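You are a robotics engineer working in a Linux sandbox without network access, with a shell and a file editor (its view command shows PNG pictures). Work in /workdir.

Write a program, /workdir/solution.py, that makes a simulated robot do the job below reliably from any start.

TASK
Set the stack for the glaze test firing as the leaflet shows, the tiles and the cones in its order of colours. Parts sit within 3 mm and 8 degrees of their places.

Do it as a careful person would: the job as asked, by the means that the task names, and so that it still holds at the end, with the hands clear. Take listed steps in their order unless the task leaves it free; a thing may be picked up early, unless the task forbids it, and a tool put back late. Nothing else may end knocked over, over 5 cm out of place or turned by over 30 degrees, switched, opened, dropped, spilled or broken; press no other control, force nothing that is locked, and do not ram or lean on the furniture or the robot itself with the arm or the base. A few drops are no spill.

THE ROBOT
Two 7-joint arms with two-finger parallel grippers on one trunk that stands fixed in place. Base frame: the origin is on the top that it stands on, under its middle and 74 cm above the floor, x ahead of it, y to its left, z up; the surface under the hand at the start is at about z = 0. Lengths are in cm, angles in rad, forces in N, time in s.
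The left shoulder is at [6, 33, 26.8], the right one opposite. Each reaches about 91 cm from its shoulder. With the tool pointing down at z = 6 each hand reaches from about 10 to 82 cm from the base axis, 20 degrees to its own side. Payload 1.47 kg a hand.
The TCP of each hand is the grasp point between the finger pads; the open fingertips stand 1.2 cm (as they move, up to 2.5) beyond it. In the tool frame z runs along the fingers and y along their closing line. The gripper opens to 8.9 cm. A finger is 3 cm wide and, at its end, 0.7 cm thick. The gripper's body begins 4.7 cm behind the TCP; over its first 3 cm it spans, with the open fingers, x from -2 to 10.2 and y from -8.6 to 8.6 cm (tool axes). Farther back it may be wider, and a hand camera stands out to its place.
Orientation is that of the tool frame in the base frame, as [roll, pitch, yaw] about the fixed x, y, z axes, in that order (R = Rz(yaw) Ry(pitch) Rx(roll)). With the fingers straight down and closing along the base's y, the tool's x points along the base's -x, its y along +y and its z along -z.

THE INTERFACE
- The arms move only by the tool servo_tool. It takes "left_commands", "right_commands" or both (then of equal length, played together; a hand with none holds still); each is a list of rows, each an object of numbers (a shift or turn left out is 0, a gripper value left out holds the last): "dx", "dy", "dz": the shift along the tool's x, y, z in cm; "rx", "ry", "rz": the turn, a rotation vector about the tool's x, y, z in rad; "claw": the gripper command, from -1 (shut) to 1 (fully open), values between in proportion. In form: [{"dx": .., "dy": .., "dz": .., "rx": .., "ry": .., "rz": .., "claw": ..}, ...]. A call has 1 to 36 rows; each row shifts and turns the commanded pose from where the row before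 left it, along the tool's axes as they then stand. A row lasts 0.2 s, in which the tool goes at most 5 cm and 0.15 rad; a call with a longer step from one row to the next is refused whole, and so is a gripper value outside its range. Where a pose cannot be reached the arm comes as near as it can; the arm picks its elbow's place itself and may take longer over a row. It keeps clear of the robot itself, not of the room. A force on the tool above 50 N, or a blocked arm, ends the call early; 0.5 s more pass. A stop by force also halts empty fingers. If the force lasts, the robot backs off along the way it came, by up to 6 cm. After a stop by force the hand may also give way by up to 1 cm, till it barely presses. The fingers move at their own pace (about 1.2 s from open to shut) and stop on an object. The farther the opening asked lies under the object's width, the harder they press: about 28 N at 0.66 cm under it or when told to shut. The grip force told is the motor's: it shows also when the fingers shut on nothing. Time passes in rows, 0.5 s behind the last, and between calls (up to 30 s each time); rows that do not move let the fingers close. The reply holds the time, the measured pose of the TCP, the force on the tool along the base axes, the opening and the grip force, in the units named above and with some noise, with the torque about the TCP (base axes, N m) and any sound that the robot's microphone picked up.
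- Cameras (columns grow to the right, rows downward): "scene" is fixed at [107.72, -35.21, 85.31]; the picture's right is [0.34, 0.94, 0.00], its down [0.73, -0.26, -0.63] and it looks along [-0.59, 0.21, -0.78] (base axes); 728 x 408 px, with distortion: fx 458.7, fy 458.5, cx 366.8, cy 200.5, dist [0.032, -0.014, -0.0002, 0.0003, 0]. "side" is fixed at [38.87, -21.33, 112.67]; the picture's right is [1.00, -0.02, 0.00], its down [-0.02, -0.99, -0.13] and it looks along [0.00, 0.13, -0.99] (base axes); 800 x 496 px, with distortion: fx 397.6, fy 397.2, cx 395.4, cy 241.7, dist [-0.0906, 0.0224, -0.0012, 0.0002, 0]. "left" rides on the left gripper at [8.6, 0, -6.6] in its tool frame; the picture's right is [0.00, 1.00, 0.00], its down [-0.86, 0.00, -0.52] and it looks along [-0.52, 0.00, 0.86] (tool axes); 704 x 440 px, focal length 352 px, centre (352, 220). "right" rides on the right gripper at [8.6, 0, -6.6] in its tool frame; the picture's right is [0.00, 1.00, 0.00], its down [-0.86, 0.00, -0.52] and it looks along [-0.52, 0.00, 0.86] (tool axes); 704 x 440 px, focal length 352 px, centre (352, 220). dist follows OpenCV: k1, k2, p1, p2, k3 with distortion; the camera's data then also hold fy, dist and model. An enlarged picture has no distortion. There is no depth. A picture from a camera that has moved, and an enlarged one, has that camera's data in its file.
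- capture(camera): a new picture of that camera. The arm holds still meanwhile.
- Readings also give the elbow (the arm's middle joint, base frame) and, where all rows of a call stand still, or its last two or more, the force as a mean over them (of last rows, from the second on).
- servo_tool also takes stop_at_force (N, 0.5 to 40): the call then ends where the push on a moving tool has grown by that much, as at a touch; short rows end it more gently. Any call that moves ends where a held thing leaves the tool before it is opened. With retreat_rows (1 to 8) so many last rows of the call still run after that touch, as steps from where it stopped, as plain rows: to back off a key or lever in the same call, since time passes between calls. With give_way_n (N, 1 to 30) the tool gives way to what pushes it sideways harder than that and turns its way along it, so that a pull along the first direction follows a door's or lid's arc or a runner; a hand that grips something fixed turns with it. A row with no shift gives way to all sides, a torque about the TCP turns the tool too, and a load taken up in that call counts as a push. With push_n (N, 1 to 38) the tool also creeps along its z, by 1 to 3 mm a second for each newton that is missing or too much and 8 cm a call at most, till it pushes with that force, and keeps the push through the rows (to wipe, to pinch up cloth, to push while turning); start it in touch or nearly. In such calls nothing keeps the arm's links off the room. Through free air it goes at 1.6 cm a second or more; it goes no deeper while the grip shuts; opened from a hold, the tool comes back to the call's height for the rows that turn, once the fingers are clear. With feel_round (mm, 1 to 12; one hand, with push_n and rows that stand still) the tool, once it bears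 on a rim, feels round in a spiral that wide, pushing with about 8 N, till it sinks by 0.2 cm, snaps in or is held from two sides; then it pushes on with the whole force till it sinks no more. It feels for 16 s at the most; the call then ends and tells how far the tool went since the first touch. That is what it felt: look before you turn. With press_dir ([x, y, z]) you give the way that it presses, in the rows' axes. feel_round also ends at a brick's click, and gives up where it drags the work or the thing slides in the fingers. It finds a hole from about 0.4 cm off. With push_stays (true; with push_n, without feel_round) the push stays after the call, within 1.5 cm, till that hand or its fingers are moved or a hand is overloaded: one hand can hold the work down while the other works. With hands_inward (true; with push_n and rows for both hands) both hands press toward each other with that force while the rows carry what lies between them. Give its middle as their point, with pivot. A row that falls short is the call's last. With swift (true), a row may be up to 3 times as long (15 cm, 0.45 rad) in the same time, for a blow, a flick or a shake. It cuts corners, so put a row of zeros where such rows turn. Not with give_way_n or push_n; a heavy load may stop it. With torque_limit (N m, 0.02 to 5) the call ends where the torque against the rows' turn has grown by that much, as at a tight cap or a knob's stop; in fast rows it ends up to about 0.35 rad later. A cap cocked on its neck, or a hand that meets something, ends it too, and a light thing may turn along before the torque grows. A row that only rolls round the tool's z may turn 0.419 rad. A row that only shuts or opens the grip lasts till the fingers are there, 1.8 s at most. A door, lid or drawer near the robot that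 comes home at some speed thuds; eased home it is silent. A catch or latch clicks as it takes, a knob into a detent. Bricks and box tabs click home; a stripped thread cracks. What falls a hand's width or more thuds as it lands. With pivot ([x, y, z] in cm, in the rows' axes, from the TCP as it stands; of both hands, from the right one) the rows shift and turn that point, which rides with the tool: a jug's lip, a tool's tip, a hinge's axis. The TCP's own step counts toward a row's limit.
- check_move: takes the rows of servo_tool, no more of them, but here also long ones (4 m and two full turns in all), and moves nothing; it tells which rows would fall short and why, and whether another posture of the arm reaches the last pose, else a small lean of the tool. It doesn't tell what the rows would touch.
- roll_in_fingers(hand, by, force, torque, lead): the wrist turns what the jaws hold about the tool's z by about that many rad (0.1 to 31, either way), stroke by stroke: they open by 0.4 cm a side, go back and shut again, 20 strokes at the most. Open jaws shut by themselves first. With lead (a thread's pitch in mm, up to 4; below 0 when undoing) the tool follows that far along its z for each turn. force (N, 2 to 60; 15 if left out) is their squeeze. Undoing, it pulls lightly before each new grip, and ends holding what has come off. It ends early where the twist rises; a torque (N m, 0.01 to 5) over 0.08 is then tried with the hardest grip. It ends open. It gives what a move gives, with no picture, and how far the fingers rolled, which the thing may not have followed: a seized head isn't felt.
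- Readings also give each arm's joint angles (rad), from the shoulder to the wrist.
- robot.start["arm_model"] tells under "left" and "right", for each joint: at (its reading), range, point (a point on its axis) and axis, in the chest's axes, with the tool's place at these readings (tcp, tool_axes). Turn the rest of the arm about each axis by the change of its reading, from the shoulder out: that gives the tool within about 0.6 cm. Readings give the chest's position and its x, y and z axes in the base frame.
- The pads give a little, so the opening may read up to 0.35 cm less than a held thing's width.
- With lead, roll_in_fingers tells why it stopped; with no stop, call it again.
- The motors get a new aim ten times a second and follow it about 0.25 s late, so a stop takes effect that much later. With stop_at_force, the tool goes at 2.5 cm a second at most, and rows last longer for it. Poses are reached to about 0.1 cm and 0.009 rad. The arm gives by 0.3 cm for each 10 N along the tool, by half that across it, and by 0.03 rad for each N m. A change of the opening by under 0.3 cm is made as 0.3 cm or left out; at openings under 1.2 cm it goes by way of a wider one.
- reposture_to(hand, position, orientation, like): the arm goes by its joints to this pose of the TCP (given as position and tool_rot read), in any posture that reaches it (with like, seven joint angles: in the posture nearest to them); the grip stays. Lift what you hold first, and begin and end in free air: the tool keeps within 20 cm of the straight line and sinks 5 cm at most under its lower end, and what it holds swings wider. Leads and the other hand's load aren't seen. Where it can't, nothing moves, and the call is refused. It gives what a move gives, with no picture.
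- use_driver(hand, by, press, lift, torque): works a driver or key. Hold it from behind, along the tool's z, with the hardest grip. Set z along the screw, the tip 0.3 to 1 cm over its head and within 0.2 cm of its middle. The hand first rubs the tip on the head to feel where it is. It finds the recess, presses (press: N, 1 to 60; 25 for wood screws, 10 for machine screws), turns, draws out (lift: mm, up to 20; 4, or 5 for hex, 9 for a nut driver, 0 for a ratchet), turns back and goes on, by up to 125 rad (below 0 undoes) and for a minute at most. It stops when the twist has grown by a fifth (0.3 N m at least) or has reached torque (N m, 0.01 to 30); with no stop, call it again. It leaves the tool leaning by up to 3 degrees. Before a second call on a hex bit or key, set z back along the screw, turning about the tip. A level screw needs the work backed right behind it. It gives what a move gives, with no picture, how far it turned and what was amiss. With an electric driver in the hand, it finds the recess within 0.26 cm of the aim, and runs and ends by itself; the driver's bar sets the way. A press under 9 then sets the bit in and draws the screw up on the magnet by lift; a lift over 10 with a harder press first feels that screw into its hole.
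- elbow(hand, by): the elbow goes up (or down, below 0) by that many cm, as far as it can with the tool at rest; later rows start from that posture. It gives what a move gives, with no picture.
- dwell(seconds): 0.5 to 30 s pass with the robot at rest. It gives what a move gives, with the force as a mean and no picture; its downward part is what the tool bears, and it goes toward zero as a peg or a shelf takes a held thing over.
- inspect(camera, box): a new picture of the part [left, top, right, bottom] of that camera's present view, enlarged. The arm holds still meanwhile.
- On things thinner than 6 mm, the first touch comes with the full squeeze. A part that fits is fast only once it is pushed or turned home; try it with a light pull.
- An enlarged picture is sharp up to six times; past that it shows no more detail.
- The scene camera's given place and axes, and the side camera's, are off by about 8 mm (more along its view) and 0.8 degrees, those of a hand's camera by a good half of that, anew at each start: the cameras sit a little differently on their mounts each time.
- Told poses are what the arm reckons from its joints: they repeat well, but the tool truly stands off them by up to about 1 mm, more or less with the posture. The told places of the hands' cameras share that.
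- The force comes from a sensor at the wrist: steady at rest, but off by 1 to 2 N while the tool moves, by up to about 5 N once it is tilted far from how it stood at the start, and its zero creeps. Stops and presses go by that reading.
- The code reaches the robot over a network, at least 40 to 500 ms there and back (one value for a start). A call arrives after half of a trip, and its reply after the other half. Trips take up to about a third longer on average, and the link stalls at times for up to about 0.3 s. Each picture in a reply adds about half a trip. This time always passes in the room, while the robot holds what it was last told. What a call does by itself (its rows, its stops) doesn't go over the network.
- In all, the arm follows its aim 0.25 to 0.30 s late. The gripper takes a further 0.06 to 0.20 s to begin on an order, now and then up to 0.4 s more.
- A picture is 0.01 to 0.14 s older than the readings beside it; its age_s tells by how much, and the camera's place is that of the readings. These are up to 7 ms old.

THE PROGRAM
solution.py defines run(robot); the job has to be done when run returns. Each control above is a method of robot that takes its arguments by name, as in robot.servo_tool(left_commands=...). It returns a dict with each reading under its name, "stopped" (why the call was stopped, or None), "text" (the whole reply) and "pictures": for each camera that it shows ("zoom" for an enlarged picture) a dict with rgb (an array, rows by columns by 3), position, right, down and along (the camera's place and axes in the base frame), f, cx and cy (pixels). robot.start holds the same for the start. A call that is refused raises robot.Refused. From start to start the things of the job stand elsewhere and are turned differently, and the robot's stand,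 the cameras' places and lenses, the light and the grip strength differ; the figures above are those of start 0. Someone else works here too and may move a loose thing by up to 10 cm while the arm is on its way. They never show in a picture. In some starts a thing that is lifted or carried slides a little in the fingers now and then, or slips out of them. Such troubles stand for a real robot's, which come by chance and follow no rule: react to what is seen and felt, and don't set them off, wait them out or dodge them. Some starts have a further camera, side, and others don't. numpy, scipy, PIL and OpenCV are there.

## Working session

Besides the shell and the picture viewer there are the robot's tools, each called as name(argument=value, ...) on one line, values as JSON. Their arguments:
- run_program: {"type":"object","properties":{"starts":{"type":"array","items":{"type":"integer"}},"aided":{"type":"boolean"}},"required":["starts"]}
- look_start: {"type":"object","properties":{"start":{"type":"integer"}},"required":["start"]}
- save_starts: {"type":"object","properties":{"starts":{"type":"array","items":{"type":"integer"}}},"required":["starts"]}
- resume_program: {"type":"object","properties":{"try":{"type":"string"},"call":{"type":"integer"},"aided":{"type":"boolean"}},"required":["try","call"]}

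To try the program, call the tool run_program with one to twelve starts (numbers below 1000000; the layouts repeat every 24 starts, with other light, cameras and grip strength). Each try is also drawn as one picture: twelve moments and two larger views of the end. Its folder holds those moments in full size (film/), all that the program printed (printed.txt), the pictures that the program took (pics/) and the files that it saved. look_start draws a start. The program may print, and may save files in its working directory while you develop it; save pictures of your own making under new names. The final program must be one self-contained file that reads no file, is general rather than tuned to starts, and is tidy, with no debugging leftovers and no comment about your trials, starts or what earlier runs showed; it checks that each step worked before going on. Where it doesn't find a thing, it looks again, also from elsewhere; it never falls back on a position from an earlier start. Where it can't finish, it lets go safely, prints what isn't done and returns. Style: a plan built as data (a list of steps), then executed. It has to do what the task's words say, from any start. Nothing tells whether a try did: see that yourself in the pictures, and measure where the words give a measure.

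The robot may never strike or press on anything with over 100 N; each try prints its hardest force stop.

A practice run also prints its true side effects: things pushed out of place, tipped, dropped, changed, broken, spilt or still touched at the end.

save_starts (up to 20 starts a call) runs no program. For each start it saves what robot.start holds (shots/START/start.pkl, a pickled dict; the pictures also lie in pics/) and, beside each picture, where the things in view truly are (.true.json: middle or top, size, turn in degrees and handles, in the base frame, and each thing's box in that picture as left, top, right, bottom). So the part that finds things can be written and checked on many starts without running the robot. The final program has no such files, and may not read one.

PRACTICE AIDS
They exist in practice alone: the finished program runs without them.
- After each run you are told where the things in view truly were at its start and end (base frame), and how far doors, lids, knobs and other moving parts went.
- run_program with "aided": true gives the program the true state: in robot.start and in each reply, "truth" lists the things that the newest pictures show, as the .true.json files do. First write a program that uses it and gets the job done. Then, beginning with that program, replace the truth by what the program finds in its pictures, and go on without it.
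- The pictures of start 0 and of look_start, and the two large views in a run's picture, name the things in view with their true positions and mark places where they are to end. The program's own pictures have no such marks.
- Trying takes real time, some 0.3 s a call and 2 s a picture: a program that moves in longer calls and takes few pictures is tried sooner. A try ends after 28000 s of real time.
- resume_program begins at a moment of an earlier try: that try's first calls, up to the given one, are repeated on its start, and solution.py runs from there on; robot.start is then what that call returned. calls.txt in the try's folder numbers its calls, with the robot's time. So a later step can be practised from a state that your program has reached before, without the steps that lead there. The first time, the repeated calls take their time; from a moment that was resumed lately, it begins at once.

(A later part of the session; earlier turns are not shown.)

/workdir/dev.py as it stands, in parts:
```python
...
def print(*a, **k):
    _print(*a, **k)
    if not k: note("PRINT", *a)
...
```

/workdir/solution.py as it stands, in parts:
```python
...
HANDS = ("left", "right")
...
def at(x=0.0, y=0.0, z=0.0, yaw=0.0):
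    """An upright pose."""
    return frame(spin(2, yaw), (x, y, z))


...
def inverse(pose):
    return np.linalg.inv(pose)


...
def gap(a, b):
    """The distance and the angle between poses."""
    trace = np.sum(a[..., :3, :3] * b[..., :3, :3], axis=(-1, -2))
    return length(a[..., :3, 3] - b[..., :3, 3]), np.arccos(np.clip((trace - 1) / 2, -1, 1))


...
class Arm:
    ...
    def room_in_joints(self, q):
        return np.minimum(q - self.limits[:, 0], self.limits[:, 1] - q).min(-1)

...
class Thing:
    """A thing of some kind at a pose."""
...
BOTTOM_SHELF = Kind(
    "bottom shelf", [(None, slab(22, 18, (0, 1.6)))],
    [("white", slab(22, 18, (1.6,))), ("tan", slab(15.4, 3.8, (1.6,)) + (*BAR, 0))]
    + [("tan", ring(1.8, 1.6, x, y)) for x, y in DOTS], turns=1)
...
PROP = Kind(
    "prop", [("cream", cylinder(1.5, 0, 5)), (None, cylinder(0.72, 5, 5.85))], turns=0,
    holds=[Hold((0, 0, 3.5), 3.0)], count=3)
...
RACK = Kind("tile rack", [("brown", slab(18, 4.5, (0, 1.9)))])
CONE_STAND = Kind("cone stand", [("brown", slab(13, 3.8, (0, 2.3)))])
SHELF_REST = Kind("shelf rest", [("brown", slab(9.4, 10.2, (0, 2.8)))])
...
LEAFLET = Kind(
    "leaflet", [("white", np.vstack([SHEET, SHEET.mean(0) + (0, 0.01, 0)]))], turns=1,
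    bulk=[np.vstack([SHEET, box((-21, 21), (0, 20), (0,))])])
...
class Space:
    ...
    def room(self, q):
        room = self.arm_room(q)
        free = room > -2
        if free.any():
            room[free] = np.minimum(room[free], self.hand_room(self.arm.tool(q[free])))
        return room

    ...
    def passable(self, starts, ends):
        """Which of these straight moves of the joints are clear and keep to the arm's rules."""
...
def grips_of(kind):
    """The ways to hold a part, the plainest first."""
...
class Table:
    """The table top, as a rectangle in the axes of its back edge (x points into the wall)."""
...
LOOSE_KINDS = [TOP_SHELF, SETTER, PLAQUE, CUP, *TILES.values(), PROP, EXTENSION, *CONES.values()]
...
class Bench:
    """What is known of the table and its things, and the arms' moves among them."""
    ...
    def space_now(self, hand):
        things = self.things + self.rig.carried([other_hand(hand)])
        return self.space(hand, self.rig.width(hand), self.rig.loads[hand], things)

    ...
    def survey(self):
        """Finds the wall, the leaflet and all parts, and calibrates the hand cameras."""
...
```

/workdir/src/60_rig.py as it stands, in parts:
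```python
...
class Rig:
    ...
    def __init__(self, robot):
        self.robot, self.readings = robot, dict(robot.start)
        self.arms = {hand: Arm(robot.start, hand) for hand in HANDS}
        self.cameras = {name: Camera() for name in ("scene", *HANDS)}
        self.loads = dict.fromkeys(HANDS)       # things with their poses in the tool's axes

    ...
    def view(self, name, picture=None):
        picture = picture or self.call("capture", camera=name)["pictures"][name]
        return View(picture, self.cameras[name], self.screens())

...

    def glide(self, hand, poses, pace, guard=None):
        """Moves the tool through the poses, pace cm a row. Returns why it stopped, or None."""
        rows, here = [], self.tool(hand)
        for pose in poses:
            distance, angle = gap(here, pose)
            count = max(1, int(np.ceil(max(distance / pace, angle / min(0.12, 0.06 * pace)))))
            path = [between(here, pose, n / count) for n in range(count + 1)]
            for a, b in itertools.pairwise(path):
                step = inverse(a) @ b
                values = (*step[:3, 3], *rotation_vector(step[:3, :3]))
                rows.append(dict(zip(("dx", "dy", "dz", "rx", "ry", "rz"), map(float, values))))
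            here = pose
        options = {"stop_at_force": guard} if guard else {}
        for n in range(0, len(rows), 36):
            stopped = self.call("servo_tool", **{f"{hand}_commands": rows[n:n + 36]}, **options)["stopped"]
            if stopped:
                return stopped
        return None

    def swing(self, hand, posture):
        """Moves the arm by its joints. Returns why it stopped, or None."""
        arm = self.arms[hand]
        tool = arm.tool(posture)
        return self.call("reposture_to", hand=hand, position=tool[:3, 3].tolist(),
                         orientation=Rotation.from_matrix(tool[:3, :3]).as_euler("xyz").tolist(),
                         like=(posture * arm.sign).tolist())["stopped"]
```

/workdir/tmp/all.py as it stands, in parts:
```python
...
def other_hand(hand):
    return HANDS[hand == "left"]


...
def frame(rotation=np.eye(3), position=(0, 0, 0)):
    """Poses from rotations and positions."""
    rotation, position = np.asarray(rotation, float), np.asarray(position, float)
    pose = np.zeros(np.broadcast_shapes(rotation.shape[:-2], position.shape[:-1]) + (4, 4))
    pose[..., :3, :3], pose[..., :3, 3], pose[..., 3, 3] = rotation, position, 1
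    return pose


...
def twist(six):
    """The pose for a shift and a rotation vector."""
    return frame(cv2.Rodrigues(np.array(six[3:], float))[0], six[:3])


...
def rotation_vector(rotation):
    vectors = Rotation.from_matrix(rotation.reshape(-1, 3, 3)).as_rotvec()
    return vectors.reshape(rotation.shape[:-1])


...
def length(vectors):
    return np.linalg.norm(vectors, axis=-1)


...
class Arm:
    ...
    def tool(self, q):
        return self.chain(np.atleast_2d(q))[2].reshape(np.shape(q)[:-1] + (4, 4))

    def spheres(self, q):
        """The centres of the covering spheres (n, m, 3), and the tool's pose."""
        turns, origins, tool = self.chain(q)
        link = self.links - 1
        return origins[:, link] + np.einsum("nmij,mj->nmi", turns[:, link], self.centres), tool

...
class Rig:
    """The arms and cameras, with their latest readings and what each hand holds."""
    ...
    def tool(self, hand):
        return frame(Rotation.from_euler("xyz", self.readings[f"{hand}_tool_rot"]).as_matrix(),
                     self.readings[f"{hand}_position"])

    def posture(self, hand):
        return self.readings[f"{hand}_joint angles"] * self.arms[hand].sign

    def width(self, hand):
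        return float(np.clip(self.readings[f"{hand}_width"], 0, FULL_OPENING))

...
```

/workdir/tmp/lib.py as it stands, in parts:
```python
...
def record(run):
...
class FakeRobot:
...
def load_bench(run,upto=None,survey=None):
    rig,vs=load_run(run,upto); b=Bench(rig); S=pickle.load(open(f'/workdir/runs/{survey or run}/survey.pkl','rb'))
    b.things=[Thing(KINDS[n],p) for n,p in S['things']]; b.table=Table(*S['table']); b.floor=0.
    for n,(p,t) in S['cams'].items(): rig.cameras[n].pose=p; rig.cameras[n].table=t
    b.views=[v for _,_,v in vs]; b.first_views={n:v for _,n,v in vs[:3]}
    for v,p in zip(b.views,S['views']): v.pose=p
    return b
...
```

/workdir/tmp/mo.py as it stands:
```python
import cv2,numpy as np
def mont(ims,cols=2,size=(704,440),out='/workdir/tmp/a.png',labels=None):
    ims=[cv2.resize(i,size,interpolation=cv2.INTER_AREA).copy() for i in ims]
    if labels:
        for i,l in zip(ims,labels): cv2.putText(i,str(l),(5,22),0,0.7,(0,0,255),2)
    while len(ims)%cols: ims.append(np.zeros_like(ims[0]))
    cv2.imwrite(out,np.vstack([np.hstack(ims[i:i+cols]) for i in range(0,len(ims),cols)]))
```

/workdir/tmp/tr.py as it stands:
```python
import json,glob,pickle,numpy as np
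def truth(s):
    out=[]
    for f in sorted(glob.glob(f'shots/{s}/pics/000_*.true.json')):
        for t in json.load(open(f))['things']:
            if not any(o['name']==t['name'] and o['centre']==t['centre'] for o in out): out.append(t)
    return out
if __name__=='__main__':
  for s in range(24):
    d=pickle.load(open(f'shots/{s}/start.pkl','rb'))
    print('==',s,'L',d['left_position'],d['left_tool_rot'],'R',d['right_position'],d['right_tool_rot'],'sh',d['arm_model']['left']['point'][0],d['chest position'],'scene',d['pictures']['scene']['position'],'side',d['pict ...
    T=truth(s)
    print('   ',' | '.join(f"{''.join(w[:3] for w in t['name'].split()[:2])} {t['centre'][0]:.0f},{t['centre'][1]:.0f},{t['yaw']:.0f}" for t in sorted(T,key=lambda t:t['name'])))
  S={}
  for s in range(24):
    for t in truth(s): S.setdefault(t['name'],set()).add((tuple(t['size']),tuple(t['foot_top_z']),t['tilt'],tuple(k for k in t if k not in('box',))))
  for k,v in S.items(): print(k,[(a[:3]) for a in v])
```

run_program(starts=[0,1,4], aided=true)

```text
start 0: the program ran to its end; ended at 170 s after 88 calls; force stops 0; side effects: ks tile blue is still touched; picture: runs/012_start0/film.png
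truly, at the start (base frame, cm): marked bottom shelf middle [35.4, -5.6, 0.8], turned 92.0 degrees; spigot prop middle [5.8, -7.4, 3.0], turned -79.0 degrees; prop extension middle [49.5, 15.2, 1.4], turned 164.0 degrees; spigot prop middle [31.4, -24.9, 3.0], turned -48.0 degrees; prop extension middle [9.3, -14.5, 1.4], turned 173.0 degrees; spigot prop middle [3.7, 7.9, 3.0], turned 34.0 degrees; prop extension middle [19.6, 29.1, 1.4], turned 22.0 degrees; slotted tile setter middle [15.6, 8.1, 1.0], turned 13.0 degrees; blue trial tile middle [18.6, 15.3, 3.6], turned -1.0 degrees; green trial tile middle [24.4, 15.3, 3.6], turned -1.0 degrees; red trial tile middle [12.8, 15.4, 3.6], turned -1.0 degrees; thin top shelf middle [68.7, 9.4, 3.3], turned 0.0 degrees; cone plaque middle [59.2, -11.4, 0.8], turned 86.0 degrees; yellow witness cone middle [84.6, 0.4, 3.0], turned -110.0 degrees; pink witness cone middle [87.5, -5.1, 3.0], turned -107.0 degrees; grey witness cone middle [68.7, -17.6, 3.0], turned 33.0 degrees
truly, at the end (base frame, cm): marked bottom shelf middle [35.4, -5.6, 0.8], turned 92.0 degrees; spigot prop middle [5.8, -7.4, 3.0], turned -79.0 degrees; prop extension middle [49.5, 15.2, 1.4], turned 164.0 degrees; spigot prop middle [31.4, -24.9, 3.0], turned -48.0 degrees; prop extension middle [9.3, -14.5, 1.4], turned 173.0 degrees; spigot prop middle [3.7, 7.9, 3.0], turned 34.0 degrees; prop extension middle [19.6, 29.1, 1.4], turned 22.0 degrees; slotted tile setter middle [35.6, -5.5, 2.6], turned -88.0 degrees; blue trial tile middle [47.3, -5.8, 37.1], turned 45.0 degrees; green trial tile middle [24.4, 15.3, 3.6], turned -1.0 degrees; red trial tile middle [12.8, 15.4, 3.6], turned -1.0 degrees; thin top shelf middle [68.7, 9.4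, 3.3], turned 0.0 degrees; cone plaque middle [59.2, -11.4, 0.8], turned 86.0 degrees; yellow witness cone middle [84.6, 0.4, 3.0], turned -110.0 degrees; pink witness cone middle [87.5, -5.1, 3.0], turned -107.0 degrees; grey witness cone middle [68.7, -17.6, 3.0], turned 33.0 degrees
.put(leg, place)
    ~~~~~~~~~~~~~~~~^^^^^^^^^^^^
  File "solution.py", line 1921, in put
    self.bench.go(leg)
    ~~~~~~~~~~~~~^^^^^
  File "solution.py", line 1404, in go
    self.travel(leg.hand, leg.route)
    ~~~~~~~~~~~^^^^^^^^^^^^^^^^^^^^^
  File "solution.py", line 1365, in travel
    raise Trouble(f"the {hand} arm does not get there")
<run_path>.Trouble: the left arm does not get there

sim 170 real 302 cpu 37 calls 83

start 1: the program ran to its end; ended at 162 s after 93 calls; force stops 0; side effects: ks tile blue is still touched; picture: runs/012_start1/film.png
truly, at the start (base frame, cm): marked bottom shelf middle [33.0, 1.2, 0.8], turned -97.0 degrees; spigot prop middle [15.3, 20.2, 3.0], turned -176.0 degrees; prop extension middle [8.2, 41.0, 1.4], turned 42.0 degrees; spigot prop middle [54.9, 33.6, 3.0], turned -92.0 degrees; prop extension middle [18.8, 3.7, 1.4], turned 166.0 degrees; spigot prop middle [29.1, 17.9, 3.0], turned 103.0 degrees; prop extension middle [22.7, 19.4, 1.4], turned 139.0 degrees; slotted tile setter middle [35.6, 41.4, 1.0], turned 18.0 degrees; blue trial tile middle [44.4, 24.2, 3.6], turned -88.0 degrees; green trial tile middle [44.6, 18.4, 3.6], turned -88.0 degrees; red trial tile middle [44.2, 30.0, 3.6], turned -88.0 degrees; thin top shelf middle [39.2, -28.0, 3.3], turned -91.0 degrees; cone plaque middle [14.2, -17.1, 0.8], turned -138.0 degrees; yellow witness cone middle [37.6, -45.2, 3.0], turned 66.0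 degrees; pink witness cone middle [22.6, -23.7, 3.0], turned -78.0 degrees; grey witness cone middle [17.3, -34.5, 3.0], turned 94.0 degrees
truly, at the end (base frame, cm): marked bottom shelf middle [33.0, 1.2, 0.8], turned -97.0 degrees; spigot prop middle [15.3, 20.2, 3.0], turned -176.0 degrees; prop extension middle [8.2, 41.0, 1.4], turned 42.0 degrees; spigot prop middle [54.9, 33.6, 3.0], turned -92.0 degrees; prop extension middle [18.8, 3.7, 1.4], turned 166.0 degrees; spigot prop middle [29.1, 17.9, 3.0], turned 103.0 degrees; prop extension middle [22.7, 19.4, 1.4], turned 139.0 degrees; slotted tile setter middle [32.9, 1.2, 2.6], turned -97.0 degrees; blue trial tile middle [33.5, 6.2, 7.9], turned -97.0 degrees; green trial tile middle [44.6, 18.4, 3.6], turned -88.0 degrees; red trial tile middle [44.2, 30.0, 3.6], turned -88.0 degrees; thin top shelf middle [39.2, -28.0, 3.3], turned -91.0 degrees; cone plaque middle [14.2, -17.1, 0.8], turned -138.0 degrees; yellow witness cone middle [37.6, -45.2, 3.0], turned 66.0 degrees; pink witness cone middle [22.6, -23.7, 3.0], turned -78.0 degrees; grey witness cone middle [17.3, -34.5, 3.0], turned 94.0 degrees
ion.py", line 2039, in do
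    hand = self.deliver(transfer.leg.hand, grip, place if transfer.goal is goal else Place(None, transfer.goal))
  File "solution.py", line 2016, in deliver
    self.handler.put(leg, place)
    ~~~~~~~~~~~~~~~~^^^^^^^^^^^^
  File "solution.py", line 1941, in put
    raise Trouble(f"the {load.kind.name} does not go down")
<run_path>.Trouble: the blue tile does not go down

sim 162 real 282 cpu 35 calls 93

start 4: the program ran to its end; ended at 339 s after 201 calls; force stops 0; side effects: ks prop2 is still touched; picture: runs/012_start4/film.png
truly, at the start (base frame, cm): marked bottom shelf middle [29.7, -18.4, 0.8], turned -92.0 degrees; spigot prop middle [15.1, -14.0, 3.0], turned 110.0 degrees; prop extension middle [43.0, -29.4, 1.4], turned 49.0 degrees; spigot prop middle [9.6, -6.5, 3.0], turned -91.0 degrees; prop extension middle [43.7, 23.1, 1.4], turned -54.0 degrees; spigot prop middle [58.7, 9.3, 3.0], turned 83.0 degrees; prop extension middle [36.9, 21.1, 1.4], turned 165.0 degrees; slotted tile setter middle [31.2, 5.6, 1.0], turned -129.0 degrees; blue trial tile middle [44.7, 9.4, 3.6], turned -96.0 degrees; green trial tile middle [44.2, 3.6, 3.6], turned -96.0 degrees; red trial tile middle [45.3, 15.2, 3.6], turned -96.0 degrees; thin top shelf middle [37.4, -46.2, 3.3], turned -102.0 degrees; cone plaque middle [20.3, -38.4, 0.8], turned -53.0 degrees; yellow witness cone middle [35.9, -62.5, 3.0], turned -22.0 degrees; pink witness cone middle [10.3, -18.8, 3.0], turned 50.0 degrees; grey witness cone middle [10.7, -58.2, 3.0], turned 150.0 degrees
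truly, at the end (base frame, cm): marked bottom shelf middle [29.7, -18.4, 0.8], turned -92.0 degrees; spigot prop middle [35.9, -18.6, 4.6], turned 62.0 degrees; prop extension middle [43.0, -29.4, 1.4], turned 49.0 degrees; spigot prop middle [23.9, -9.9, 4.6], turned -63.0 degrees; prop extension middle [43.7, 23.1, 1.4], turned -54.0 degrees; spigot prop middle [68.7, 11.7, 27.4], turned 37.0 degrees; prop extension middle [36.9, 21.1, 1.4], turned 165.0 degrees; slotted tile setter middle [29.5, -18.2, 2.6], turned -93.0 degrees; blue trial tile middle [29.7, -13.4, 5.2], turned -93.0 degrees; green trial tile middle [29.5, -18.2, 5.2], turned -92.0 degrees; red trial tile middle [29.3, -23.1, 5.2], turned -92.0 degrees; thin top shelf middle [37.4, -46.2, 3.3], turned -102.0 degrees; cone plaque middle [20.3, -38.4, 0.8], turned -53.0 degrees; yellow witness cone middle [35.9, -62.5, 3.0], turned -22.0 degrees; pink witness cone middle [10.3, -18.8, 3.0], turned 50.0 degrees; grey witness cone middle [10.7, -58.2, 3.0], turned 150.0 degrees
put(leg, place)
    ~~~~~~~~~~~~~~~~^^^^^^^^^^^^
  File "solution.py", line 1921, in put
    self.bench.go(leg)
    ~~~~~~~~~~~~~^^^^^
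  File "solution.py", line 1404, in go
    self.travel(leg.hand, leg.route)
    ~~~~~~~~~~~^^^^^^^^^^^^^^^^^^^^^
  File "solution.py", line 1365, in travel
    raise Trouble(f"the {hand} arm does not get there")
<run_path>.Trouble: the right arm does not get there

sim 336 real 627 cpu 48 calls 196
```

```bash
cd /workdir && cat > tmp/lg.sh <<'EOF'
# usage: lg RUN [from-pattern]
lg(){ sed -n "/${2:-STEP}/,\$p" runs/$1/log.txt | grep -v '^  \|^$' | sed 's/ c[0-9]*\]/]/; s/  */ /g' | cut -c1-${3:-200}; }
EOF
. tmp/lg.sh; lg 012_start0 "STEP blue" 330| tail -12; echo; lg 012_start1 "STEP blue"; echo; lg 012_start4 | grep -v "in hand\|track\|refine" | cut -c1-250
```

```text
[75 t154] refine blue tile 0.88 81 [-0. 0. 0.01] ERR[-0.11 0.02 0.03] 0.3
[77 t156] track blue tile 0.58 0.89 78 [0.01 0.05 0.01] ERR[-0.1 0.07 0.04] 0.5
[77 t156] refine blue tile 0.85 158 [-0.02 -0.02 0.02] ERR[-0.12 0.05 0.06] 0.4
[80 t161] gripped 0.82 27.9 [ 0.01 0. -0.02] [-0.6, 0.2, 0.3]
[81 t165] put left 1 3
[82 t166] REFUSED reposture_to it found no way there; nothing moved
[82 t166] REFUSED reposture_to it found no way there; nothing moved
[82 t166] REFUSED reposture_to it found no way there; nothing moved
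[82 t166] REFUSED reposture_to it found no way there; nothing moved
[83 t170] REFUSED reposture_to it found no way there; nothing moved
[83 t170] Traceback (most recent call last):
<run_path>.Trouble: the left arm does not get there

[69 t129] STEP blue tile left 2 direct
[74 t139] track blue tile 0.74 0.91 123 [-0.03 0.04 0.01] ERR[-0.02 -0. -0.01] -0.0
[74 t139] refine blue tile 0.91 91 [-0. -0.01 0.02] ERR[-0.02 -0.01 0.02] 0.0
[76 t141] track blue tile 0.65 0.9 111 [ 0.04 -0.06 0.02] ERR[ 0.02 -0.07 0.04] -0.1
[76 t141] refine blue tile 0.89 240 [-0.01 0.02 0.02] ERR[ 0. -0.05 0.06] -0.1
[79 t146] gripped 0.79 20.1 [-0.04 0.03 -0.03] [-0.4, -0.1, -0.1]
[80 t149] put left 2 1
[82 t151] in hand 0.8 77 [ 0.04 0.02 -0.04] [-0.001 -0. 0. ] ERR[-0.04 -0.07 0.03] 0.6
[82 t151] in hand 0.8 77 [ 0.01 0.02 -0.09] [-0.001 0.035 0.001] ERR[-0.04 -0.12 0.08] 0.6
[82 t151] refine setter 0.94 153 [0. 0.02 0. ] ERR[-0.06 -0.01 -0.12] -0.5
[82 t151] hover 0 [ 0.033 -0.091]
[86 t156] in hand 0.82 77 [-0. -0.02 -0.04] [0.004 0.02 0.001] ERR[ 0.06 -0.16 0.13] -0.5
[86 t156] in hand 0.84 77 [-0. -0.01 -0.04] [0.008 0.025 0.001] ERR[ 0.05 -0.18 0.13] -0.5
[86 t156] refine setter 0.9 256 [0.03 0.01 0.03] ERR[-0.03 0. -0.09] -0.4
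[86 t156] hover 1 [-0.078 0.093]
[90 t159] in hand 0.82 76 [-0.03 -0.02 0.01] [ 0.001 0.002 -0.001] ERR[ 0.03 -0.14 0.07] -0.4
[90 t159] in hand 0.82 76 [-0.04 -0.02 0.01] [ 0.001 0.003 -0.004] ERR[ 0.03 -0.14 0.07] -0.3
[90 t159] refine setter 0.92 357 [ 0. -0. 0.01] ERR[-0.03 0. -0.08] -0.4
[90 t159] hover 2 [-0.04 -0.007]
[92 t162] STOPPED servo_tool stopped in row 6 (left hand): the force on the tool changed by as much as was asked; the commanded pose now lies on the row's line, as far along as the tool got
[92 t162] down 1.54 True [-0.5, -0.1, 0.3]
[93 t162] Traceback (most recent call last):
<run_path>.Trouble: the blue tile does not go down

[40 t87] STEP setter left 4 direct
[49 t102] gripped 3.4 27.6 [ 0.06 -0.01 0.03] [-0.2, 0.2, 0.1]
[50 t105] put left 3 1
[52 t108] hover 0 [-0.007 0.103]
[56 t112] hover 1 [-0.048 0.011]
[58 t116] STOPPED servo_tool stopped in row 8 (left hand): the force on the tool changed by as much as was asked; the commanded pose now lies on the row's line, as far along as the tool got
[58 t116] down -0.01 True [-0.4, 0.3, -1.0]
[61 t120] DONE setter [-0.02 0.01 -0.05] 0.1
[61 t120] STEP blue tile left 1 direct
[70 t132] gripped 0.81 26.8 [-0.02 0.02 -0.05] [-0.5, 0.1, -0.1]
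[71 t136] put left 1 1
[73 t138] hover 0 [0.003 0.02 ]
[77 t142] hover 1 [0.002 0.214]
[81 t145] hover 2 [0.06 0.05]
[85 t153] STOPPED servo_tool stopped in row 20 (left hand): the force on the tool changed by as much as was asked; the commanded pose now lies on the row's line, as far along as the tool got
[85 t153] down 0.25 True [-0.2, 0.3, 0.9]
[88 t157] DONE blue tile [-0.04 0.01 0.04] 0.7
[88 t157] STEP green tile left 1 direct
[96 t168] gripped 0.81 27.0 [ 0.03 -0.06 0. ] [-0.3, -0.5, -0.2]
[97 t172] put left 1 1
[99 t174] hover 0 [-0.079 -0.06 ]
[103 t179] hover 1 [0. 0.064]
[106 t186] STOPPED servo_tool stopped in row 20 (left hand): the force on the tool changed by as much as was asked; the commanded pose now lies on the row's line, as far along as the tool got
[106 t186] down 0.27 True [-0.4, 0.1, 0.3]
[109 t190] DONE green tile [-0.03 -0.02 0.01] 0.1
[109 t190] STEP red tile left 1 direct
[117 t202] gripped 0.81 26.6 [-0.01 -0.01 0.02] [0.1, -0.2, 0.3]
[118 t205] put left 4 1
[118 t205] make way right [19.] [31.]
[121 t210] hover 0 [-0.017 0.025]
[125 t215] hover 1 [-0.039 -0.063]
[129 t222] STOPPED servo_tool stopped in row 20 (left hand): the force on the tool changed by as much as was asked; the commanded pose now lies on the row's line, as far along as the tool got
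[129 t222] down 0.31 True [-0.4, -0.4, 0.4]
[132 t227] DONE red tile [-0.05 0.02 -0.02] 0.4
[132 t227] STEP prop 1 right 4 direct
[133 t231] make way left [1.] [31.]
[142 t246] gripped 2.96 27.0 [-0.01 0.04 -0.03] [0.4, 0.1, 0.6]
[143 t250] put right 2 1
[145 t252] hover 0 [ 0.055 -0.03 ]
[149 t256] hover 1 [-0.078 0.028]
[153 t261] STOPPED servo_tool stopped in row 7 (right hand): the force on the tool changed by as much as was asked; the commanded pose now lies on the row's line, as far along as the tool got
[153 t261] down 0.16 True [0.1, -0.4, 0.5]
[156 t265] DONE prop 1 [-0.04 -0. 0.04] 2.3
[156 t265] STEP prop 2 left 2 direct
[157 t268] make way right [5.] [41.]
[167 t283] gripped 3.0 26.7 [ 0.01 -0.05 -0.01] [-0.2, -0.1, -0.5]
[168 t286] put left 1 1
[170 t289] hover 0 [0.084 0.161]
[174 t294] hover 1 [ 0.068 -0.069]
[178 t300] STOPPED servo_tool stopped in row 8 (left hand): the force on the tool changed by as much as was asked; the commanded pose now lies on the row's line, as far along as the tool got
[178 t300] down 0.11 True [0.1, -0.4, 0.8]
[181 t304] DONE prop 2 [0.02 0.01 0. ] 2.3
[181 t304] STEP prop 3 right 1 direct
[182 t308] make way left [2.] [34.]
[194 t328] gripped 2.96 26.6 [-0.01 -0.01 0.08] [0.2, 0.0, 0.1]
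[195 t332] put right 2 2
[195 t332] REFUSED reposture_to it found no way there; nothing moved
[196 t336] REFUSED reposture_to it found no way there; nothing moved
[196 t336] REFUSED reposture_to it found no way there; nothing moved
[196 t336] REFUSED reposture_to it found no way there; nothing moved
[196 t336] REFUSED reposture_to it found no way there; nothing moved
[196 t336] Traceback (most recent call last):
<run_path>.Trouble: the right arm does not get there
```

```bash
cd /workdir && ls runs/012_start1/pics | grep png | tail -8; python - <<'EOF'
import sys;sys.path.insert(0,'tmp')
from lib import *
b=load_bench('012_start1')
ims=[cv2.resize(v.rgb[150:400,230:480,::-1],None,fx=2,fy=2,interpolation=cv2.INTER_CUBIC) for v in b.views[-3:]]
cv2.imwrite('tmp/a.png',np.hstack(ims))
EOF
```

```text
073_left.png
077_left.png
085_left.png
091_left.png
094_left.png
101_left.png
105_left.png
110_left.png
```

View /workdir/tmp/a.png

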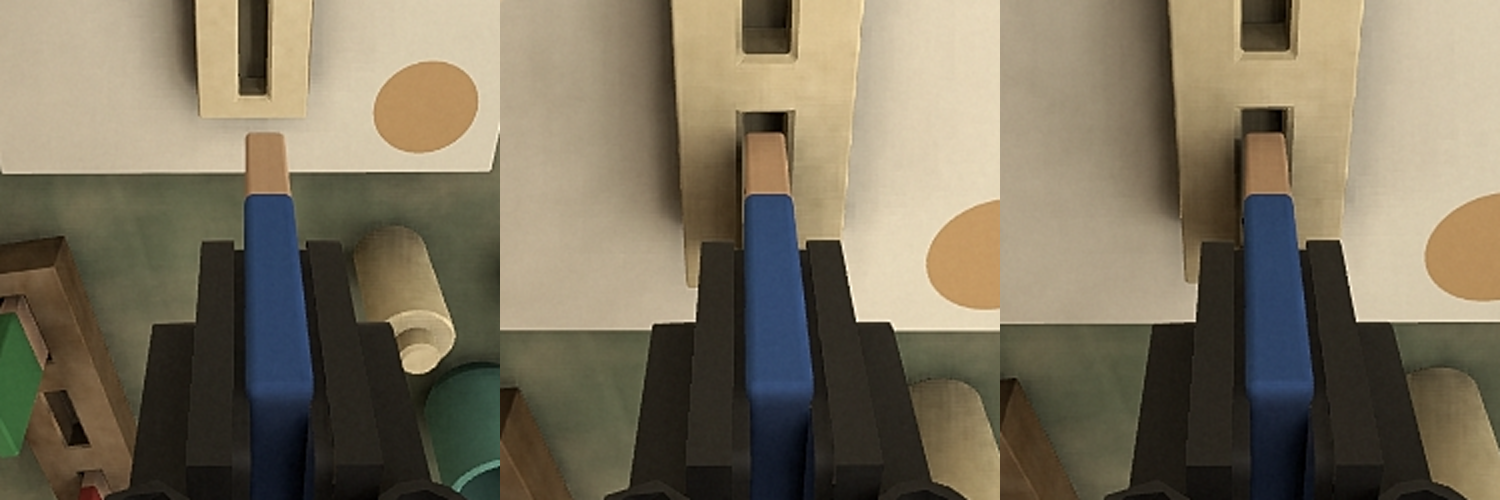

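```bash
cd /workdir && cat > tmp/t31.py <<'EOF'
from lib import *
run=sys.argv[1]; lo,hi=int(sys.argv[2]),int(sys.argv[3])
rec=record(run); rig=Rig(FakeRobot(rec[0][3]))
for n,name,k,r in rec[1:]:
    if isinstance(r,str): continue
    if name=='servo_tool' and lo<=n<=hi:
        h='left' if 'left_commands' in k else 'right'; T0=rig.tool(h); T=T0
        for row in k[h+'_commands']: T=T@twist([row.get(a,0) for a in ('dx','dy','dz','rx','ry','rz')])
        rig.readings.update(r); T1=rig.tool(h)
        print(n,len(k[h+'_commands']),'cmd',(T-T0)[:3,3],'err',(T1-T)[:3,3],'rot',rotation_vector(T1[:3,:3]@T[:3,:3].T),r[h+'_contact_force'],'STOP' if r['stopped'] else '')
    rig.readings.update(r)
EOF
python tmp/t31.py 012_start1 74 93; python tmp/t31.py 012_start4 73 88
```

```text
75 6 cmd [-0.002 -0.033 -7.001] err [ 0.042 -0.037 -0.039] rot [ 0.002  0.002 -0.005] [-0.5, 0.0, 0.0] 
77 1 cmd [-0.019 -0.003  0.08 ] err [-0.001  0.013  0.01 ] rot [0.002 0.002 0.004] [-0.3, 0.1, 0.0] 
78 9 cmd [ 0.001 -0.013 -2.51 ] err [ 0.029 -0.037 -0.03 ] rot [-0.007 -0.008  0.005] [-0.4, -0.3, 0.0] 
79 1 cmd [0. 0. 0.] err [ 0.    0.01 -0.02] rot [-0.     0.001 -0.009] [-0.4, -0.1, -0.1] 
80 14 cmd [-0.029  0.027  9.55 ] err [-0.001 -0.007  0.07 ] rot [ 0.    -0.     0.003] [-0.3, -0.2, -0.6] 
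83 7 cmd [ 0.01  -0.076 -7.675] err [ 0.05  -0.104 -0.065] rot [-0.002 -0.004  0.002] [-0.4, 0.1, -0.3] 
84 1 cmd [-0.05   0.104  0.065] err [-0.06   0.016  0.045] rot [-0.002  0.003 -0.005] [-0.7, 0.0, -0.6] 
85 1 cmd [ 0.06  -0.016 -0.045] err [0.04  0.036 0.035] rot [-0.002 -0.004  0.002] [-0.3, -0.2, -0.6] 
87 1 cmd [-0.046 -0.027 -0.038] err [ 0.036 -0.023  0.008] rot [ 0.006 -0.003 -0.002] [-0.5, 0.1, -0.7] 
88 1 cmd [-0.036  0.023 -0.008] err [-0.044 -0.043  0.008] rot [-0.005  0.006 -0.001] [-0.4, -0.1, -0.8] 
89 1 cmd [ 0.044  0.043 -0.008] err [ 0.006 -0.043 -0.012] rot [ 0.006 -0.003 -0.002] [-0.5, 0.0, -0.6] 
91 1 cmd [-0.025  0.01   0.027] err [ 0.025 -0.01  -0.027] rot [ 0.001 -0.003 -0.   ] [-0.5, 0.2, -0.5] 
92 22 cmd [-0.025  0.01  -2.173] err [-0.015  0.07   1.843] rot [ 0.003 -0.003 -0.   ] [-0.5, -0.1, 0.3] STOP
93 1 cmd [ 0.015 -0.07   1.357] err [ 0.035 -0.01   0.013] rot [-0.008  0.006 -0.   ] [-0.5, -0.1, -0.6] 
74 7 cmd [-0.001  0.097 -7.721] err [-0.019  0.053 -0.019] rot [ 0.     0.001 -0.001] [-0.4, 0.0, -0.2] 
75 1 cmd [ 0.019 -0.053  0.019] err [-0.019  0.053  0.021] rot [-0.002  0.001 -0.001] [-0.4, 0.1, -0.1] 
76 1 cmd [ 0.019 -0.053 -0.021] err [-0.009 -0.077 -0.009] rot [ 0.     0.001 -0.001] [-0.3, -0.2, -0.2] 
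78 1 cmd [-0.013  0.051 -0.044] err [0.023 0.069 0.014] rot [-0.002 -0.001  0.005] [0.0, -0.1, -0.6] 
79 1 cmd [-0.023 -0.069 -0.014] err [ 0.023 -0.041 -0.006] rot [-0.002 -0.003  0.005] [-0.2, -0.2, -0.8] 
80 1 cmd [-0.023  0.041  0.006] err [-0.097 -0.031 -0.036] rot [ 0.006 -0.004 -0.004] [-0.1, -0.3, -0.6] 
82 1 cmd [0.073 0.033 0.032] err [0.057 0.087 0.078] rot [-0.003 -0.002 -0.004] [-0.1, -0.3, -0.6] 
83 1 cmd [-0.057 -0.087 -0.078] err [ 0.017 -0.023 -0.072] rot [-0.003  0.009  0.003] [-0.6, -0.2, -0.7] 
84 1 cmd [-0.017  0.023  0.072] err [-0.033 -0.033  0.038] rot [ 0.006 -0.003  0.003] [-0.4, -0.3, -0.8] 
85 23 cmd [ 0.033  0.033 -2.238] err [ 0.007 -0.003  0.548] rot [ 0.004 -0.003 -0.006] [-0.2, 0.3, 0.9] STOP
86 1 cmd [0. 0. 0.] err [0.01 0.   0.  ] rot [0. 0. 0.] [-0.2, 0.1, 0.3] 
87 11 cmd [-0.049 -0.292  9.495] err [0.009 0.112 0.005] rot [-0.    -0.     0.002] [-0.3, 0.0, -0.3] 
```

```bash
cd /workdir && cat > tmp/t32.py <<'EOF'
from lib import *
rows=[]
for run in sorted(os.listdir('runs')) if (os:=__import__('os')) else 0:
    if not os.path.exists(f'runs/{run}/rec.pkl') or int(run[:3])<int(sys.argv[1]): continue
    rec=record(run); rig=Rig(FakeRobot(rec[0][3]))
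    for n,name,k,r in rec[1:]:
        if name=='reposture_to':
            h=k['hand']; arm=rig.arms[h]; q0=rig.posture(h); q1=np.array(k['like'])*arm.sign
            q=np.linspace(q0,q1,30); T=arm.tool(q); p=T[:,:3,3]; a,b=p[0],p[-1]
            al=((p-a)@(b-a)/(length(b-a)**2+1e-6)).clip(0,1); dev=length(p-a-al[:,None]*(b-a)).max(); sink=min(a[2],b[2])-p[:,2].min()
            tilt=np.arccos(-T[:,2,2]); held=rig.readings[h+'_finger_force']>5
            o=other_hand(h); oc=rig.arms[o].spheres(rig.posture(o)[None])[0][0]
            ap=(length(arm.spheres(q)[0][:,:,None]-oc)-arm.radii[:,None]-rig.arms[o].radii).min()
            ref=isinstance(r,str)
            if ref or held: print(run,n,'REF' if ref else 'ok ','held' if held else '',f'dev {dev:.0f} sink {sink:.1f} tilt {tilt[0]:.2f} {tilt.max():.2f} {tilt[-1]:.2f} apart {ap:.0f} w {rig.width(h):.1f}',(q1-q0).round(1), q1.round(1) if ref else '')
        if not isinstance(r,str): rig.readings.update(r)
EOF
python tmp/t32.py 9
```

```text
009_start0 5 REF  dev 7 sink 0.0 tilt 0.00 0.80 0.80 apart 3 w 8.9 [ 0.   1.2 -0.6 -1.9  1.   0.2 -2.4] [-0.7  0.8 -0.4  0.2  1.1  1.7  0.1]
009_start3 8 REF  dev 3 sink 0.0 tilt 0.34 0.48 0.48 apart 43 w 8.9 [ 0.5 -0.5 -0.3  0.1  0.7  0.3 -3.6] [-0.6 -1.3  0.   2.2  0.6  2.1 -1.4]
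009_start4 21 REF  dev 14 sink 0.0 tilt 0.47 1.72 1.72 apart 24 w 8.9 [ 0.8 -0.8  0.1 -0.4 -0.1 -0.   1.1] [ 1.1 -1.2  0.3  0.7 -0.2  2.  -1.7]
010_start13 53 REF  dev 14 sink 0.0 tilt 0.30 1.73 1.73 apart 47 w 8.9 [ 0.3  0.5 -0.5 -0.7  1.6 -1.6  0.9] [-0.3  0.9  0.2  0.5  1.5  0.2 -1.2]
010_start20 8 REF  dev 2 sink 0.0 tilt 0.32 0.32 0.16 apart 42 w 8.9 [ 0.1 -0.7 -0.7  0.2  0.2  0.3 -0.4] [-0.7 -1.   0.1  1.9  0.1  2.1  0.6]
011_start1 52 ok  held dev 6 sink 0.0 tilt 0.00 0.01 0.00 apart 24 w 3.4 [-1.6  0.1  0.3 -0.4  0.   0.   0.9] 
012_start0 58 ok  held dev 2 sink 0.0 tilt 0.00 0.00 0.00 apart 8 w 3.4 [-0.7 -0.1  0.1  0.1  0.1 -0.   1.1] 
012_start0 82 ok  held dev 1 sink 0.0 tilt 0.00 0.57 0.57 apart 35 w 0.8 [ 0.1 -0.4  0.3  0.2 -0.4  0.1  0.1] 
012_start0 82 REF held dev 5 sink 0.0 tilt 0.57 1.21 1.17 apart 31 w 0.8 [-0.2  0.9 -0.  -0.7 -0.8  1.2  0.3] [ 0.3 -0.1 -0.7  2.   1.4  0.3  0.3]
012_start0 82 REF held dev 7 sink 0.0 tilt 0.57 1.24 1.09 apart 29 w 0.8 [-0.2  1.  -0.1 -0.8 -1.1  1.3 -0. ] [ 0.3 -0.  -0.8  1.9  1.   0.4 -0. ]
012_start0 82 REF held dev 7 sink 0.0 tilt 0.57 1.05 0.68 apart 25 w 0.8 [-0.2  1.2 -0.3 -0.7 -1.2  1.5  0.1] [ 0.3  0.2 -1.   2.   0.9  0.6  0.1]
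012_start0 82 REF held dev 3 sink 0.0 tilt 0.57 1.18 1.03 apart 25 w 0.8 [-0.4  0.9 -0.1 -0.7 -1.   1.4  0.1] [ 0.1 -0.1 -0.8  2.1  1.1  0.5  0.1]
012_start0 83 ok  held dev 1 sink 0.0 tilt 0.57 1.13 1.13 apart 27 w 0.8 [-0.2  0.7 -0.1 -0.5 -0.4  0.7  0.1] 
012_start0 83 REF held dev 9 sink 0.0 tilt 1.13 1.16 0.00 apart 18 w 0.8 [-0.3  0.8 -0.3 -0.3 -1.3  1.3  0.2] [-0.1  0.4 -1.   1.9  0.4  1.1  0.3]
012_start1 53 ok  held dev 7 sink 0.0 tilt 0.00 0.01 0.00 apart 23 w 3.4 [-0.8  0.  -0.3 -0.5  0.  -0.1  0.7] 
012_start1 81 ok  held dev 1 sink 0.0 tilt 0.00 0.00 0.00 apart 27 w 0.8 [-0.5  0.  -0.1  0.  -0.   0.  -0.4] 
012_start4 51 ok  held dev 2 sink 0.0 tilt 0.00 0.03 0.00 apart 8 w 3.4 [-1.   0.   0.5 -0.8 -0.1  0.1 -0.8] 
012_start4 72 ok  held dev 2 sink 0.0 tilt 0.01 0.01 0.00 apart 9 w 0.8 [-0.8 -0.   0.1 -0.3 -0.   0.1 -0.5] 
012_start4 98 ok  held dev 2 sink 0.0 tilt 0.01 0.01 0.00 apart 7 w 0.8 [-0.8 -0.   0.2 -0.4 -0.1  0.  -0.4] 
012_start4 120 ok  held dev 6 sink 0.0 tilt 0.00 0.03 0.00 apart 9 w 0.8 [-1.4  0.1  0.3 -0.8  0.1  0.2 -0.6] 
012_start4 144 ok  held dev 3 sink 0.0 tilt 0.00 0.02 0.00 apart 23 w 3.0 [-0.3 -0.  -0.4 -0.5 -0.1 -0.1 -0. ] 
012_start4 169 ok  held dev 1 sink 0.0 tilt 0.00 0.01 0.00 apart 13 w 3.0 [ 0.   0.2  0.1 -0.3  0.2  0.2 -0.2] 
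012_start4 195 REF held dev 14 sink 0.0 tilt 0.00 1.55 1.55 apart 25 w 3.0 [ 0.4 -1.  -0.   0.6  1.3 -1.2  0.1] [ 1.5 -0.  -0.7  1.6  1.8  0.1 -0.5]
012_start4 196 ok  held dev 5 sink 0.0 tilt 0.00 0.89 0.89 apart 30 w 3.0 [ 0.2 -0.3 -0.1  0.5  0.6 -1.   0.2] 
012_start4 196 REF held dev 15 sink 0.0 tilt 0.89 1.10 0.00 apart 34 w 3.0 [ 0.3 -1.2 -0.1  1.1  1.5 -1.4 -0. ] [ 1.5 -0.6 -0.8  2.7  2.7 -1.  -0.4]
012_start4 196 REF held dev 12 sink 0.0 tilt 0.89 1.18 0.82 apart 34 w 3.0 [ 0.2 -0.9 -0.1  0.6  1.  -1.   0. ] [ 1.3 -0.3 -0.8  2.2  2.1 -0.6 -0.4]
012_start4 196 REF held dev 4 sink 0.0 tilt 0.89 1.19 1.16 apart 33 w 3.0 [ 0.2 -0.5 -0.   0.3  0.7 -0.6  0.1] [ 1.4  0.1 -0.7  1.9  1.8 -0.2 -0.3]
012_start4 196 REF held dev 9 sink 0.0 tilt 0.89 1.23 1.02 apart 34 w 3.0 [ 0.1 -0.8  0.   0.5  0.9 -0.9 -0.3] [ 1.3 -0.2 -0.6  2.   2.  -0.6 -0.7]
```

```bash
cd /workdir && cat > tmp/t33.py <<'EOF'
from lib import *
import os
N=0
for run in sorted(os.listdir('runs')):
    if not os.path.exists(f'runs/{run}/rec.pkl'): continue
    rec=record(run); rig=Rig(FakeRobot(rec[0][3]))
    for n,name,k,r in rec[1:]:
        if name=='reposture_to' and not isinstance(r,str) and 'like' in k:
            h=k['hand']; arm=rig.arms[h]; q0=rig.posture(h); rig.readings.update(r); q1=rig.posture(h); N+=1
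            T=arm.tool(np.linspace(q0,q1,30)); tilt=np.arccos(-T[:,2,2].clip(-1,1))
            if q0[5]*q1[5]<0 or tilt.max()>max(tilt[0],tilt[-1])+.2: print(run,n,q0[5].round(1),q1[5].round(1),f'tilt {tilt[0]:.2f} {tilt.max():.2f} {tilt[-1]:.2f}',rig.readings[h+'_finger_force'])
        if not isinstance(r,str): rig.readings.update(r)
print(N)
# commanded pose persistence
rec=record('012_start4'); rig=Rig(FakeRobot(rec[0][3])); C={}
for n,name,k,r in rec[1:]:
    if isinstance(r,str): continue
    rig.readings.update(r)
    if name=='reposture_to': C[k['hand']]=frame(Rotation.from_euler('xyz',k['orientation']).as_matrix(),k['position'])
    if name=='servo_tool' and 60<n<86:
        h='left' if 'left_commands' in k else 'right'
        if h not in C: continue
        for row in k[h+'_commands']: C[h]=C[h]@twist([row.get(a,0) for a in ('dx','dy','dz','rx','ry','rz')])
        T1=rig.tool(h); print(n,len(k[h+'_commands']),(T1-C[h])[:3,3],rotation_vector(T1[:3,:3]@C[h][:3,:3].T),r[h+'_joint angles'])
    if name=='reposture_to' and 60<n<86: h=k['hand'];T1=rig.tool(h); print(n,'rep',(T1-C[h])[:3,3],rotation_vector(T1[:3,:3]@C[h][:3,:3].T))
EOF
python tmp/t33.py
```

```text
008_start21 75 1.8 2.4 tilt 0.30 0.66 0.19 0.0
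009_start6 18 0.7 -1.0 tilt 1.05 1.22 0.18 0.1
009_start6 23 -0.1 1.1 tilt 1.26 1.31 0.28 0.0
010_start12 48 0.8 -1.2 tilt 1.20 1.48 0.21 0.0
010_start12 52 -1.3 0.4 tilt 0.55 0.70 0.58 0.1
010_start13 22 2.1 2.1 tilt 0.69 0.96 0.62 0.1
010_start13 25 0.7 -1.3 tilt 2.03 2.09 0.31 0.0
010_start13 38 -0.2 1.9 tilt 1.17 1.25 0.53 0.1
010_start13 55 0.1 -1.3 tilt 1.24 1.25 0.36 0.0
010_start13 68 -0.4 0.9 tilt 1.34 1.77 1.37 0.1
010_start14 34 1.2 -0.2 tilt 0.26 1.24 1.22 0.1
010_start14 38 -0.3 1.2 tilt 1.39 1.53 0.19 0.2
010_start18 43 1.2 -0.3 tilt 0.13 1.51 1.50 0.0
010_start18 47 -0.7 0.9 tilt 0.83 1.15 0.22 0.1
010_start19 18 1.3 -0.1 tilt 0.51 1.23 1.23 0.2
010_start19 27 2.2 1.3 tilt 0.30 0.79 0.43 0.0
010_start9 27 0.6 -0.2 tilt 0.29 1.28 1.28 0.0
010_start9 32 -0.3 0.1 tilt 1.28 1.28 0.63 0.0
012_start0 24 1.7 -0.1 tilt 0.26 1.19 1.11 0.1
012_start0 34 -0.4 1.1 tilt 1.58 1.68 0.60 0.0
012_start0 73 0.6 -0.1 tilt 0.88 1.11 0.88 0.0
012_start1 43 1.0 -1.2 tilt 0.61 1.06 0.00 0.1
012_start1 73 -0.2 1.4 tilt 1.08 1.09 0.00 0.1
012_start4 136 0.1 -1.1 tilt 1.34 1.34 0.00 0.0
012_start4 187 -0.0 1.3 tilt 1.10 1.10 0.00 0.0
866
62 1 [0.098 0.134 0.018] [-0.002 -0.001 -0.002] [0.185, 0.853, 1.265, 1.721, -0.862, 1.243, 0.054]
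63 rep [0.035 0.07  0.012] [-0.004 -0.003  0.002]
65 6 [-0.054  0.018 -0.024] [-0.002  0.002 -0.003] [-0.791, 1.101, 1.548, 2.187, -1.185, 1.292, -0.339]
66 1 [-0.026  0.007 -0.06 ] [-0.    -0.004 -0.001] [-0.791, 1.096, 1.546, 2.19, -1.192, 1.285, -0.328]
68 1 [0.005 0.021 0.007] [ 0.002 -0.    -0.   ] [-0.789, 1.098, 1.548, 2.182, -1.182, 1.292, -0.335]
69 9 [ 0.026  0.    -0.045] [0.005 0.005 0.   ] [-0.766, 1.112, 1.48, 2.192, -1.23, 1.244, -0.318]
70 1 [ 0.026  0.    -0.055] [0.004 0.003 0.   ] [-0.766, 1.112, 1.48, 2.192, -1.23, 1.244, -0.318]
71 14 [-0.032 -0.027 -0.067] [ 0.006 -0.003  0.001] [-0.834, 1.045, 1.712, 2.136, -1.058, 1.403, -0.37]
72 rep [ 0.046 -0.067 -0.006] [ 0.     0.002 -0.001]
74 7 [ 0.015 -0.013 -0.026] [ 0.001  0.003 -0.002] [-0.04, 1.058, 1.429, 1.936, -1.124, 1.262, 0.178]
75 1 [-0.005  0.04  -0.005] [-0.001  0.004 -0.003] [-0.04, 1.058, 1.431, 1.936, -1.124, 1.264, 0.178]
76 1 [-0.014 -0.036 -0.015] [-0.     0.006 -0.004] [-0.035, 1.058, 1.429, 1.932, -1.124, 1.264, 0.178]
78 1 [ 0.009  0.033 -0.   ] [-0.002  0.004  0.001] [-0.012, 1.051, 1.417, 1.909, -1.11, 1.292, 0.178]
79 1 [ 0.033 -0.008 -0.006] [-0.004  0.001  0.006] [-0.007, 1.051, 1.415, 1.906, -1.11, 1.293, 0.178]
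80 1 [-0.064 -0.038 -0.041] [ 0.002 -0.003  0.002] [0.0, 1.049, 1.414, 1.901, -1.107, 1.302, 0.171]
82 1 [-0.007  0.048  0.037] [-0.001 -0.006 -0.002] [-0.005, 1.047, 1.415, 1.902, -1.105, 1.302, 0.168]
83 1 [ 0.011  0.025 -0.034] [-0.004  0.003  0.001] [0.0, 1.052, 1.412, 1.895, -1.1, 1.302, 0.171]
84 1 [-0.022 -0.008  0.004] [0.002 0.    0.003] [0.009, 1.045, 1.41, 1.892, -1.1, 1.309, 0.176]
85 23 [-0.016 -0.007  0.552] [ 0.006 -0.002 -0.003] [0.017, 1.059, 1.377, 1.902, -1.122, 1.278, 0.175]
```

```bash
cd /workdir && python - <<'EOF'
def sub(path, old, new, count=1):
    s=open(path).read()
    assert s.count(old)>=1, (path, old)
    open(path,'w').write(s.replace(old,new,count))
sub('src/60_rig.py','''        self.loads = dict.fromkeys(HANDS)  ''','''        self.aims = {hand: self.tool(hand) for hand in HANDS}
        self.loads = dict.fromkeys(HANDS)  ''')
sub('src/60_rig.py','''    def glide(self, hand, poses, pace, guard=None):
        """Moves the tool through the poses, pace cm a row. Returns why it stopped, or None."""
        rows, here = [], self.tool(hand)
''','''    def glide(self, hand, poses, pace, guard=None):
        """Moves the tool through the poses, pace cm a row. Returns why it stopped, or None.

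        The rows go on from the last aim, unless the tool stands well off it.
        """
        rows, here = [], self.aims[hand]
        distance, angle = gap(here, self.tool(hand))
        if distance > 0.12 or angle > 0.012:
            here = self.tool(hand)
''')
sub('src/60_rig.py','''        options = {"stop_at_force": guard} if guard else {}
''','''        options, self.aims[hand] = {"stop_at_force": guard} if guard else {}, here
''')
sub('src/60_rig.py','''        tool = arm.tool(posture)
        return self.call(''','''        tool = self.aims[hand] = arm.tool(posture)
        return self.call(''')
EOF
cat > tmp/probe.py <<'EOF'
# usage: python tmp/probe.py RUN CALL body.py  -> solution.py that restores the bench and runs body(robot, b)
import sys,glob,pickle,base64
sys.path.insert(0,'/workdir/tmp')
import lib
run,call,body=sys.argv[1:4]
rec=lib.record(run); st={k:v for k,v in rec[0][3].items() if k not in('pictures','truth')}
for n,name,k,r in rec[1:]:
    if not isinstance(r,str) and n<=int(call): st.update({a:b for a,b in r.items() if a not in('pictures','truth')})
S=pickle.load(open(f'/workdir/runs/{run}/survey.pkl','rb'))
src=''.join(open(f).read() for f in sorted(glob.glob('/workdir/src/*.py')))
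src+=f'''
import pickle,base64
ST,SV=pickle.loads(base64.b64decode({base64.b64encode(pickle.dumps((st,S)))!r}))
KINDS={{k.name:k for k in [BOTTOM_SHELF,LEAFLET,RACK,CONE_STAND,SHELF_REST,*LOOSE_KINDS]}}
def run(robot):
    robot.start={{**ST,**robot.start}}
    rig=Rig(robot); b=Bench.__new__(Bench); b.rig=rig; b.random=np.random.default_rng(1); b.floor=0.; b.views=[]
    b.things=[Thing(KINDS[n],p) for n,p in SV['things']]; b.table=Table(*SV['table'])
    for n,(p,t) in SV['cams'].items(): rig.cameras[n].pose=p; rig.cameras[n].table=t
    b.first_views={{h:rig.view(h) for h in HANDS}}
    body(robot,rig,b)
'''+open(body).read()+open('/workdir/dev.py').read()
open('/workdir/solution.py','w').write(src); compile(src,'s','exec')
EOF
cat > tmp/p1.py <<'EOF'
def body(robot,rig,b):
    h='right'; arm=rig.arms[h]; R=b.random
    rig.loads[h]=Thing(PROP,inverse(grips_of(PROP)[0].tool)); b.things=[t for t in b.things if t.kind is not PROP]
    rig.glide(h,[at(-10,-10,20)@rig.tool(h)],3)
    n=0
    while n<70:
        q0=rig.posture(h); q=q0+R.normal(0,R.uniform(.2,.9),7)
        if R.random()<.3: q[5]=-np.sign(q0[5])*R.uniform(.1,.6)
        T=arm.tool(q); sp=b.space_now(h)
        if arm.room_in_joints(q)<.2 or abs(q[1])>1.0 or T[2,3]<22 or T[2,2]>.2 or T[0,3]<25 or sp.room(q[None])[0]<2.5 or not sp.passable(q0[None],q[None])[0]: continue
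        n+=1
        try: rig.swing(h,q)
        except Trouble: pass
EOF
python tmp/probe.py 012_start4 195 tmp/p1.py; sed -n '194,197p' runs/012_start4/calls.txt
```

```text
194 328.1 s servo_tool
195 331.6 s servo_tool
196 335.6 s reposture_to
```

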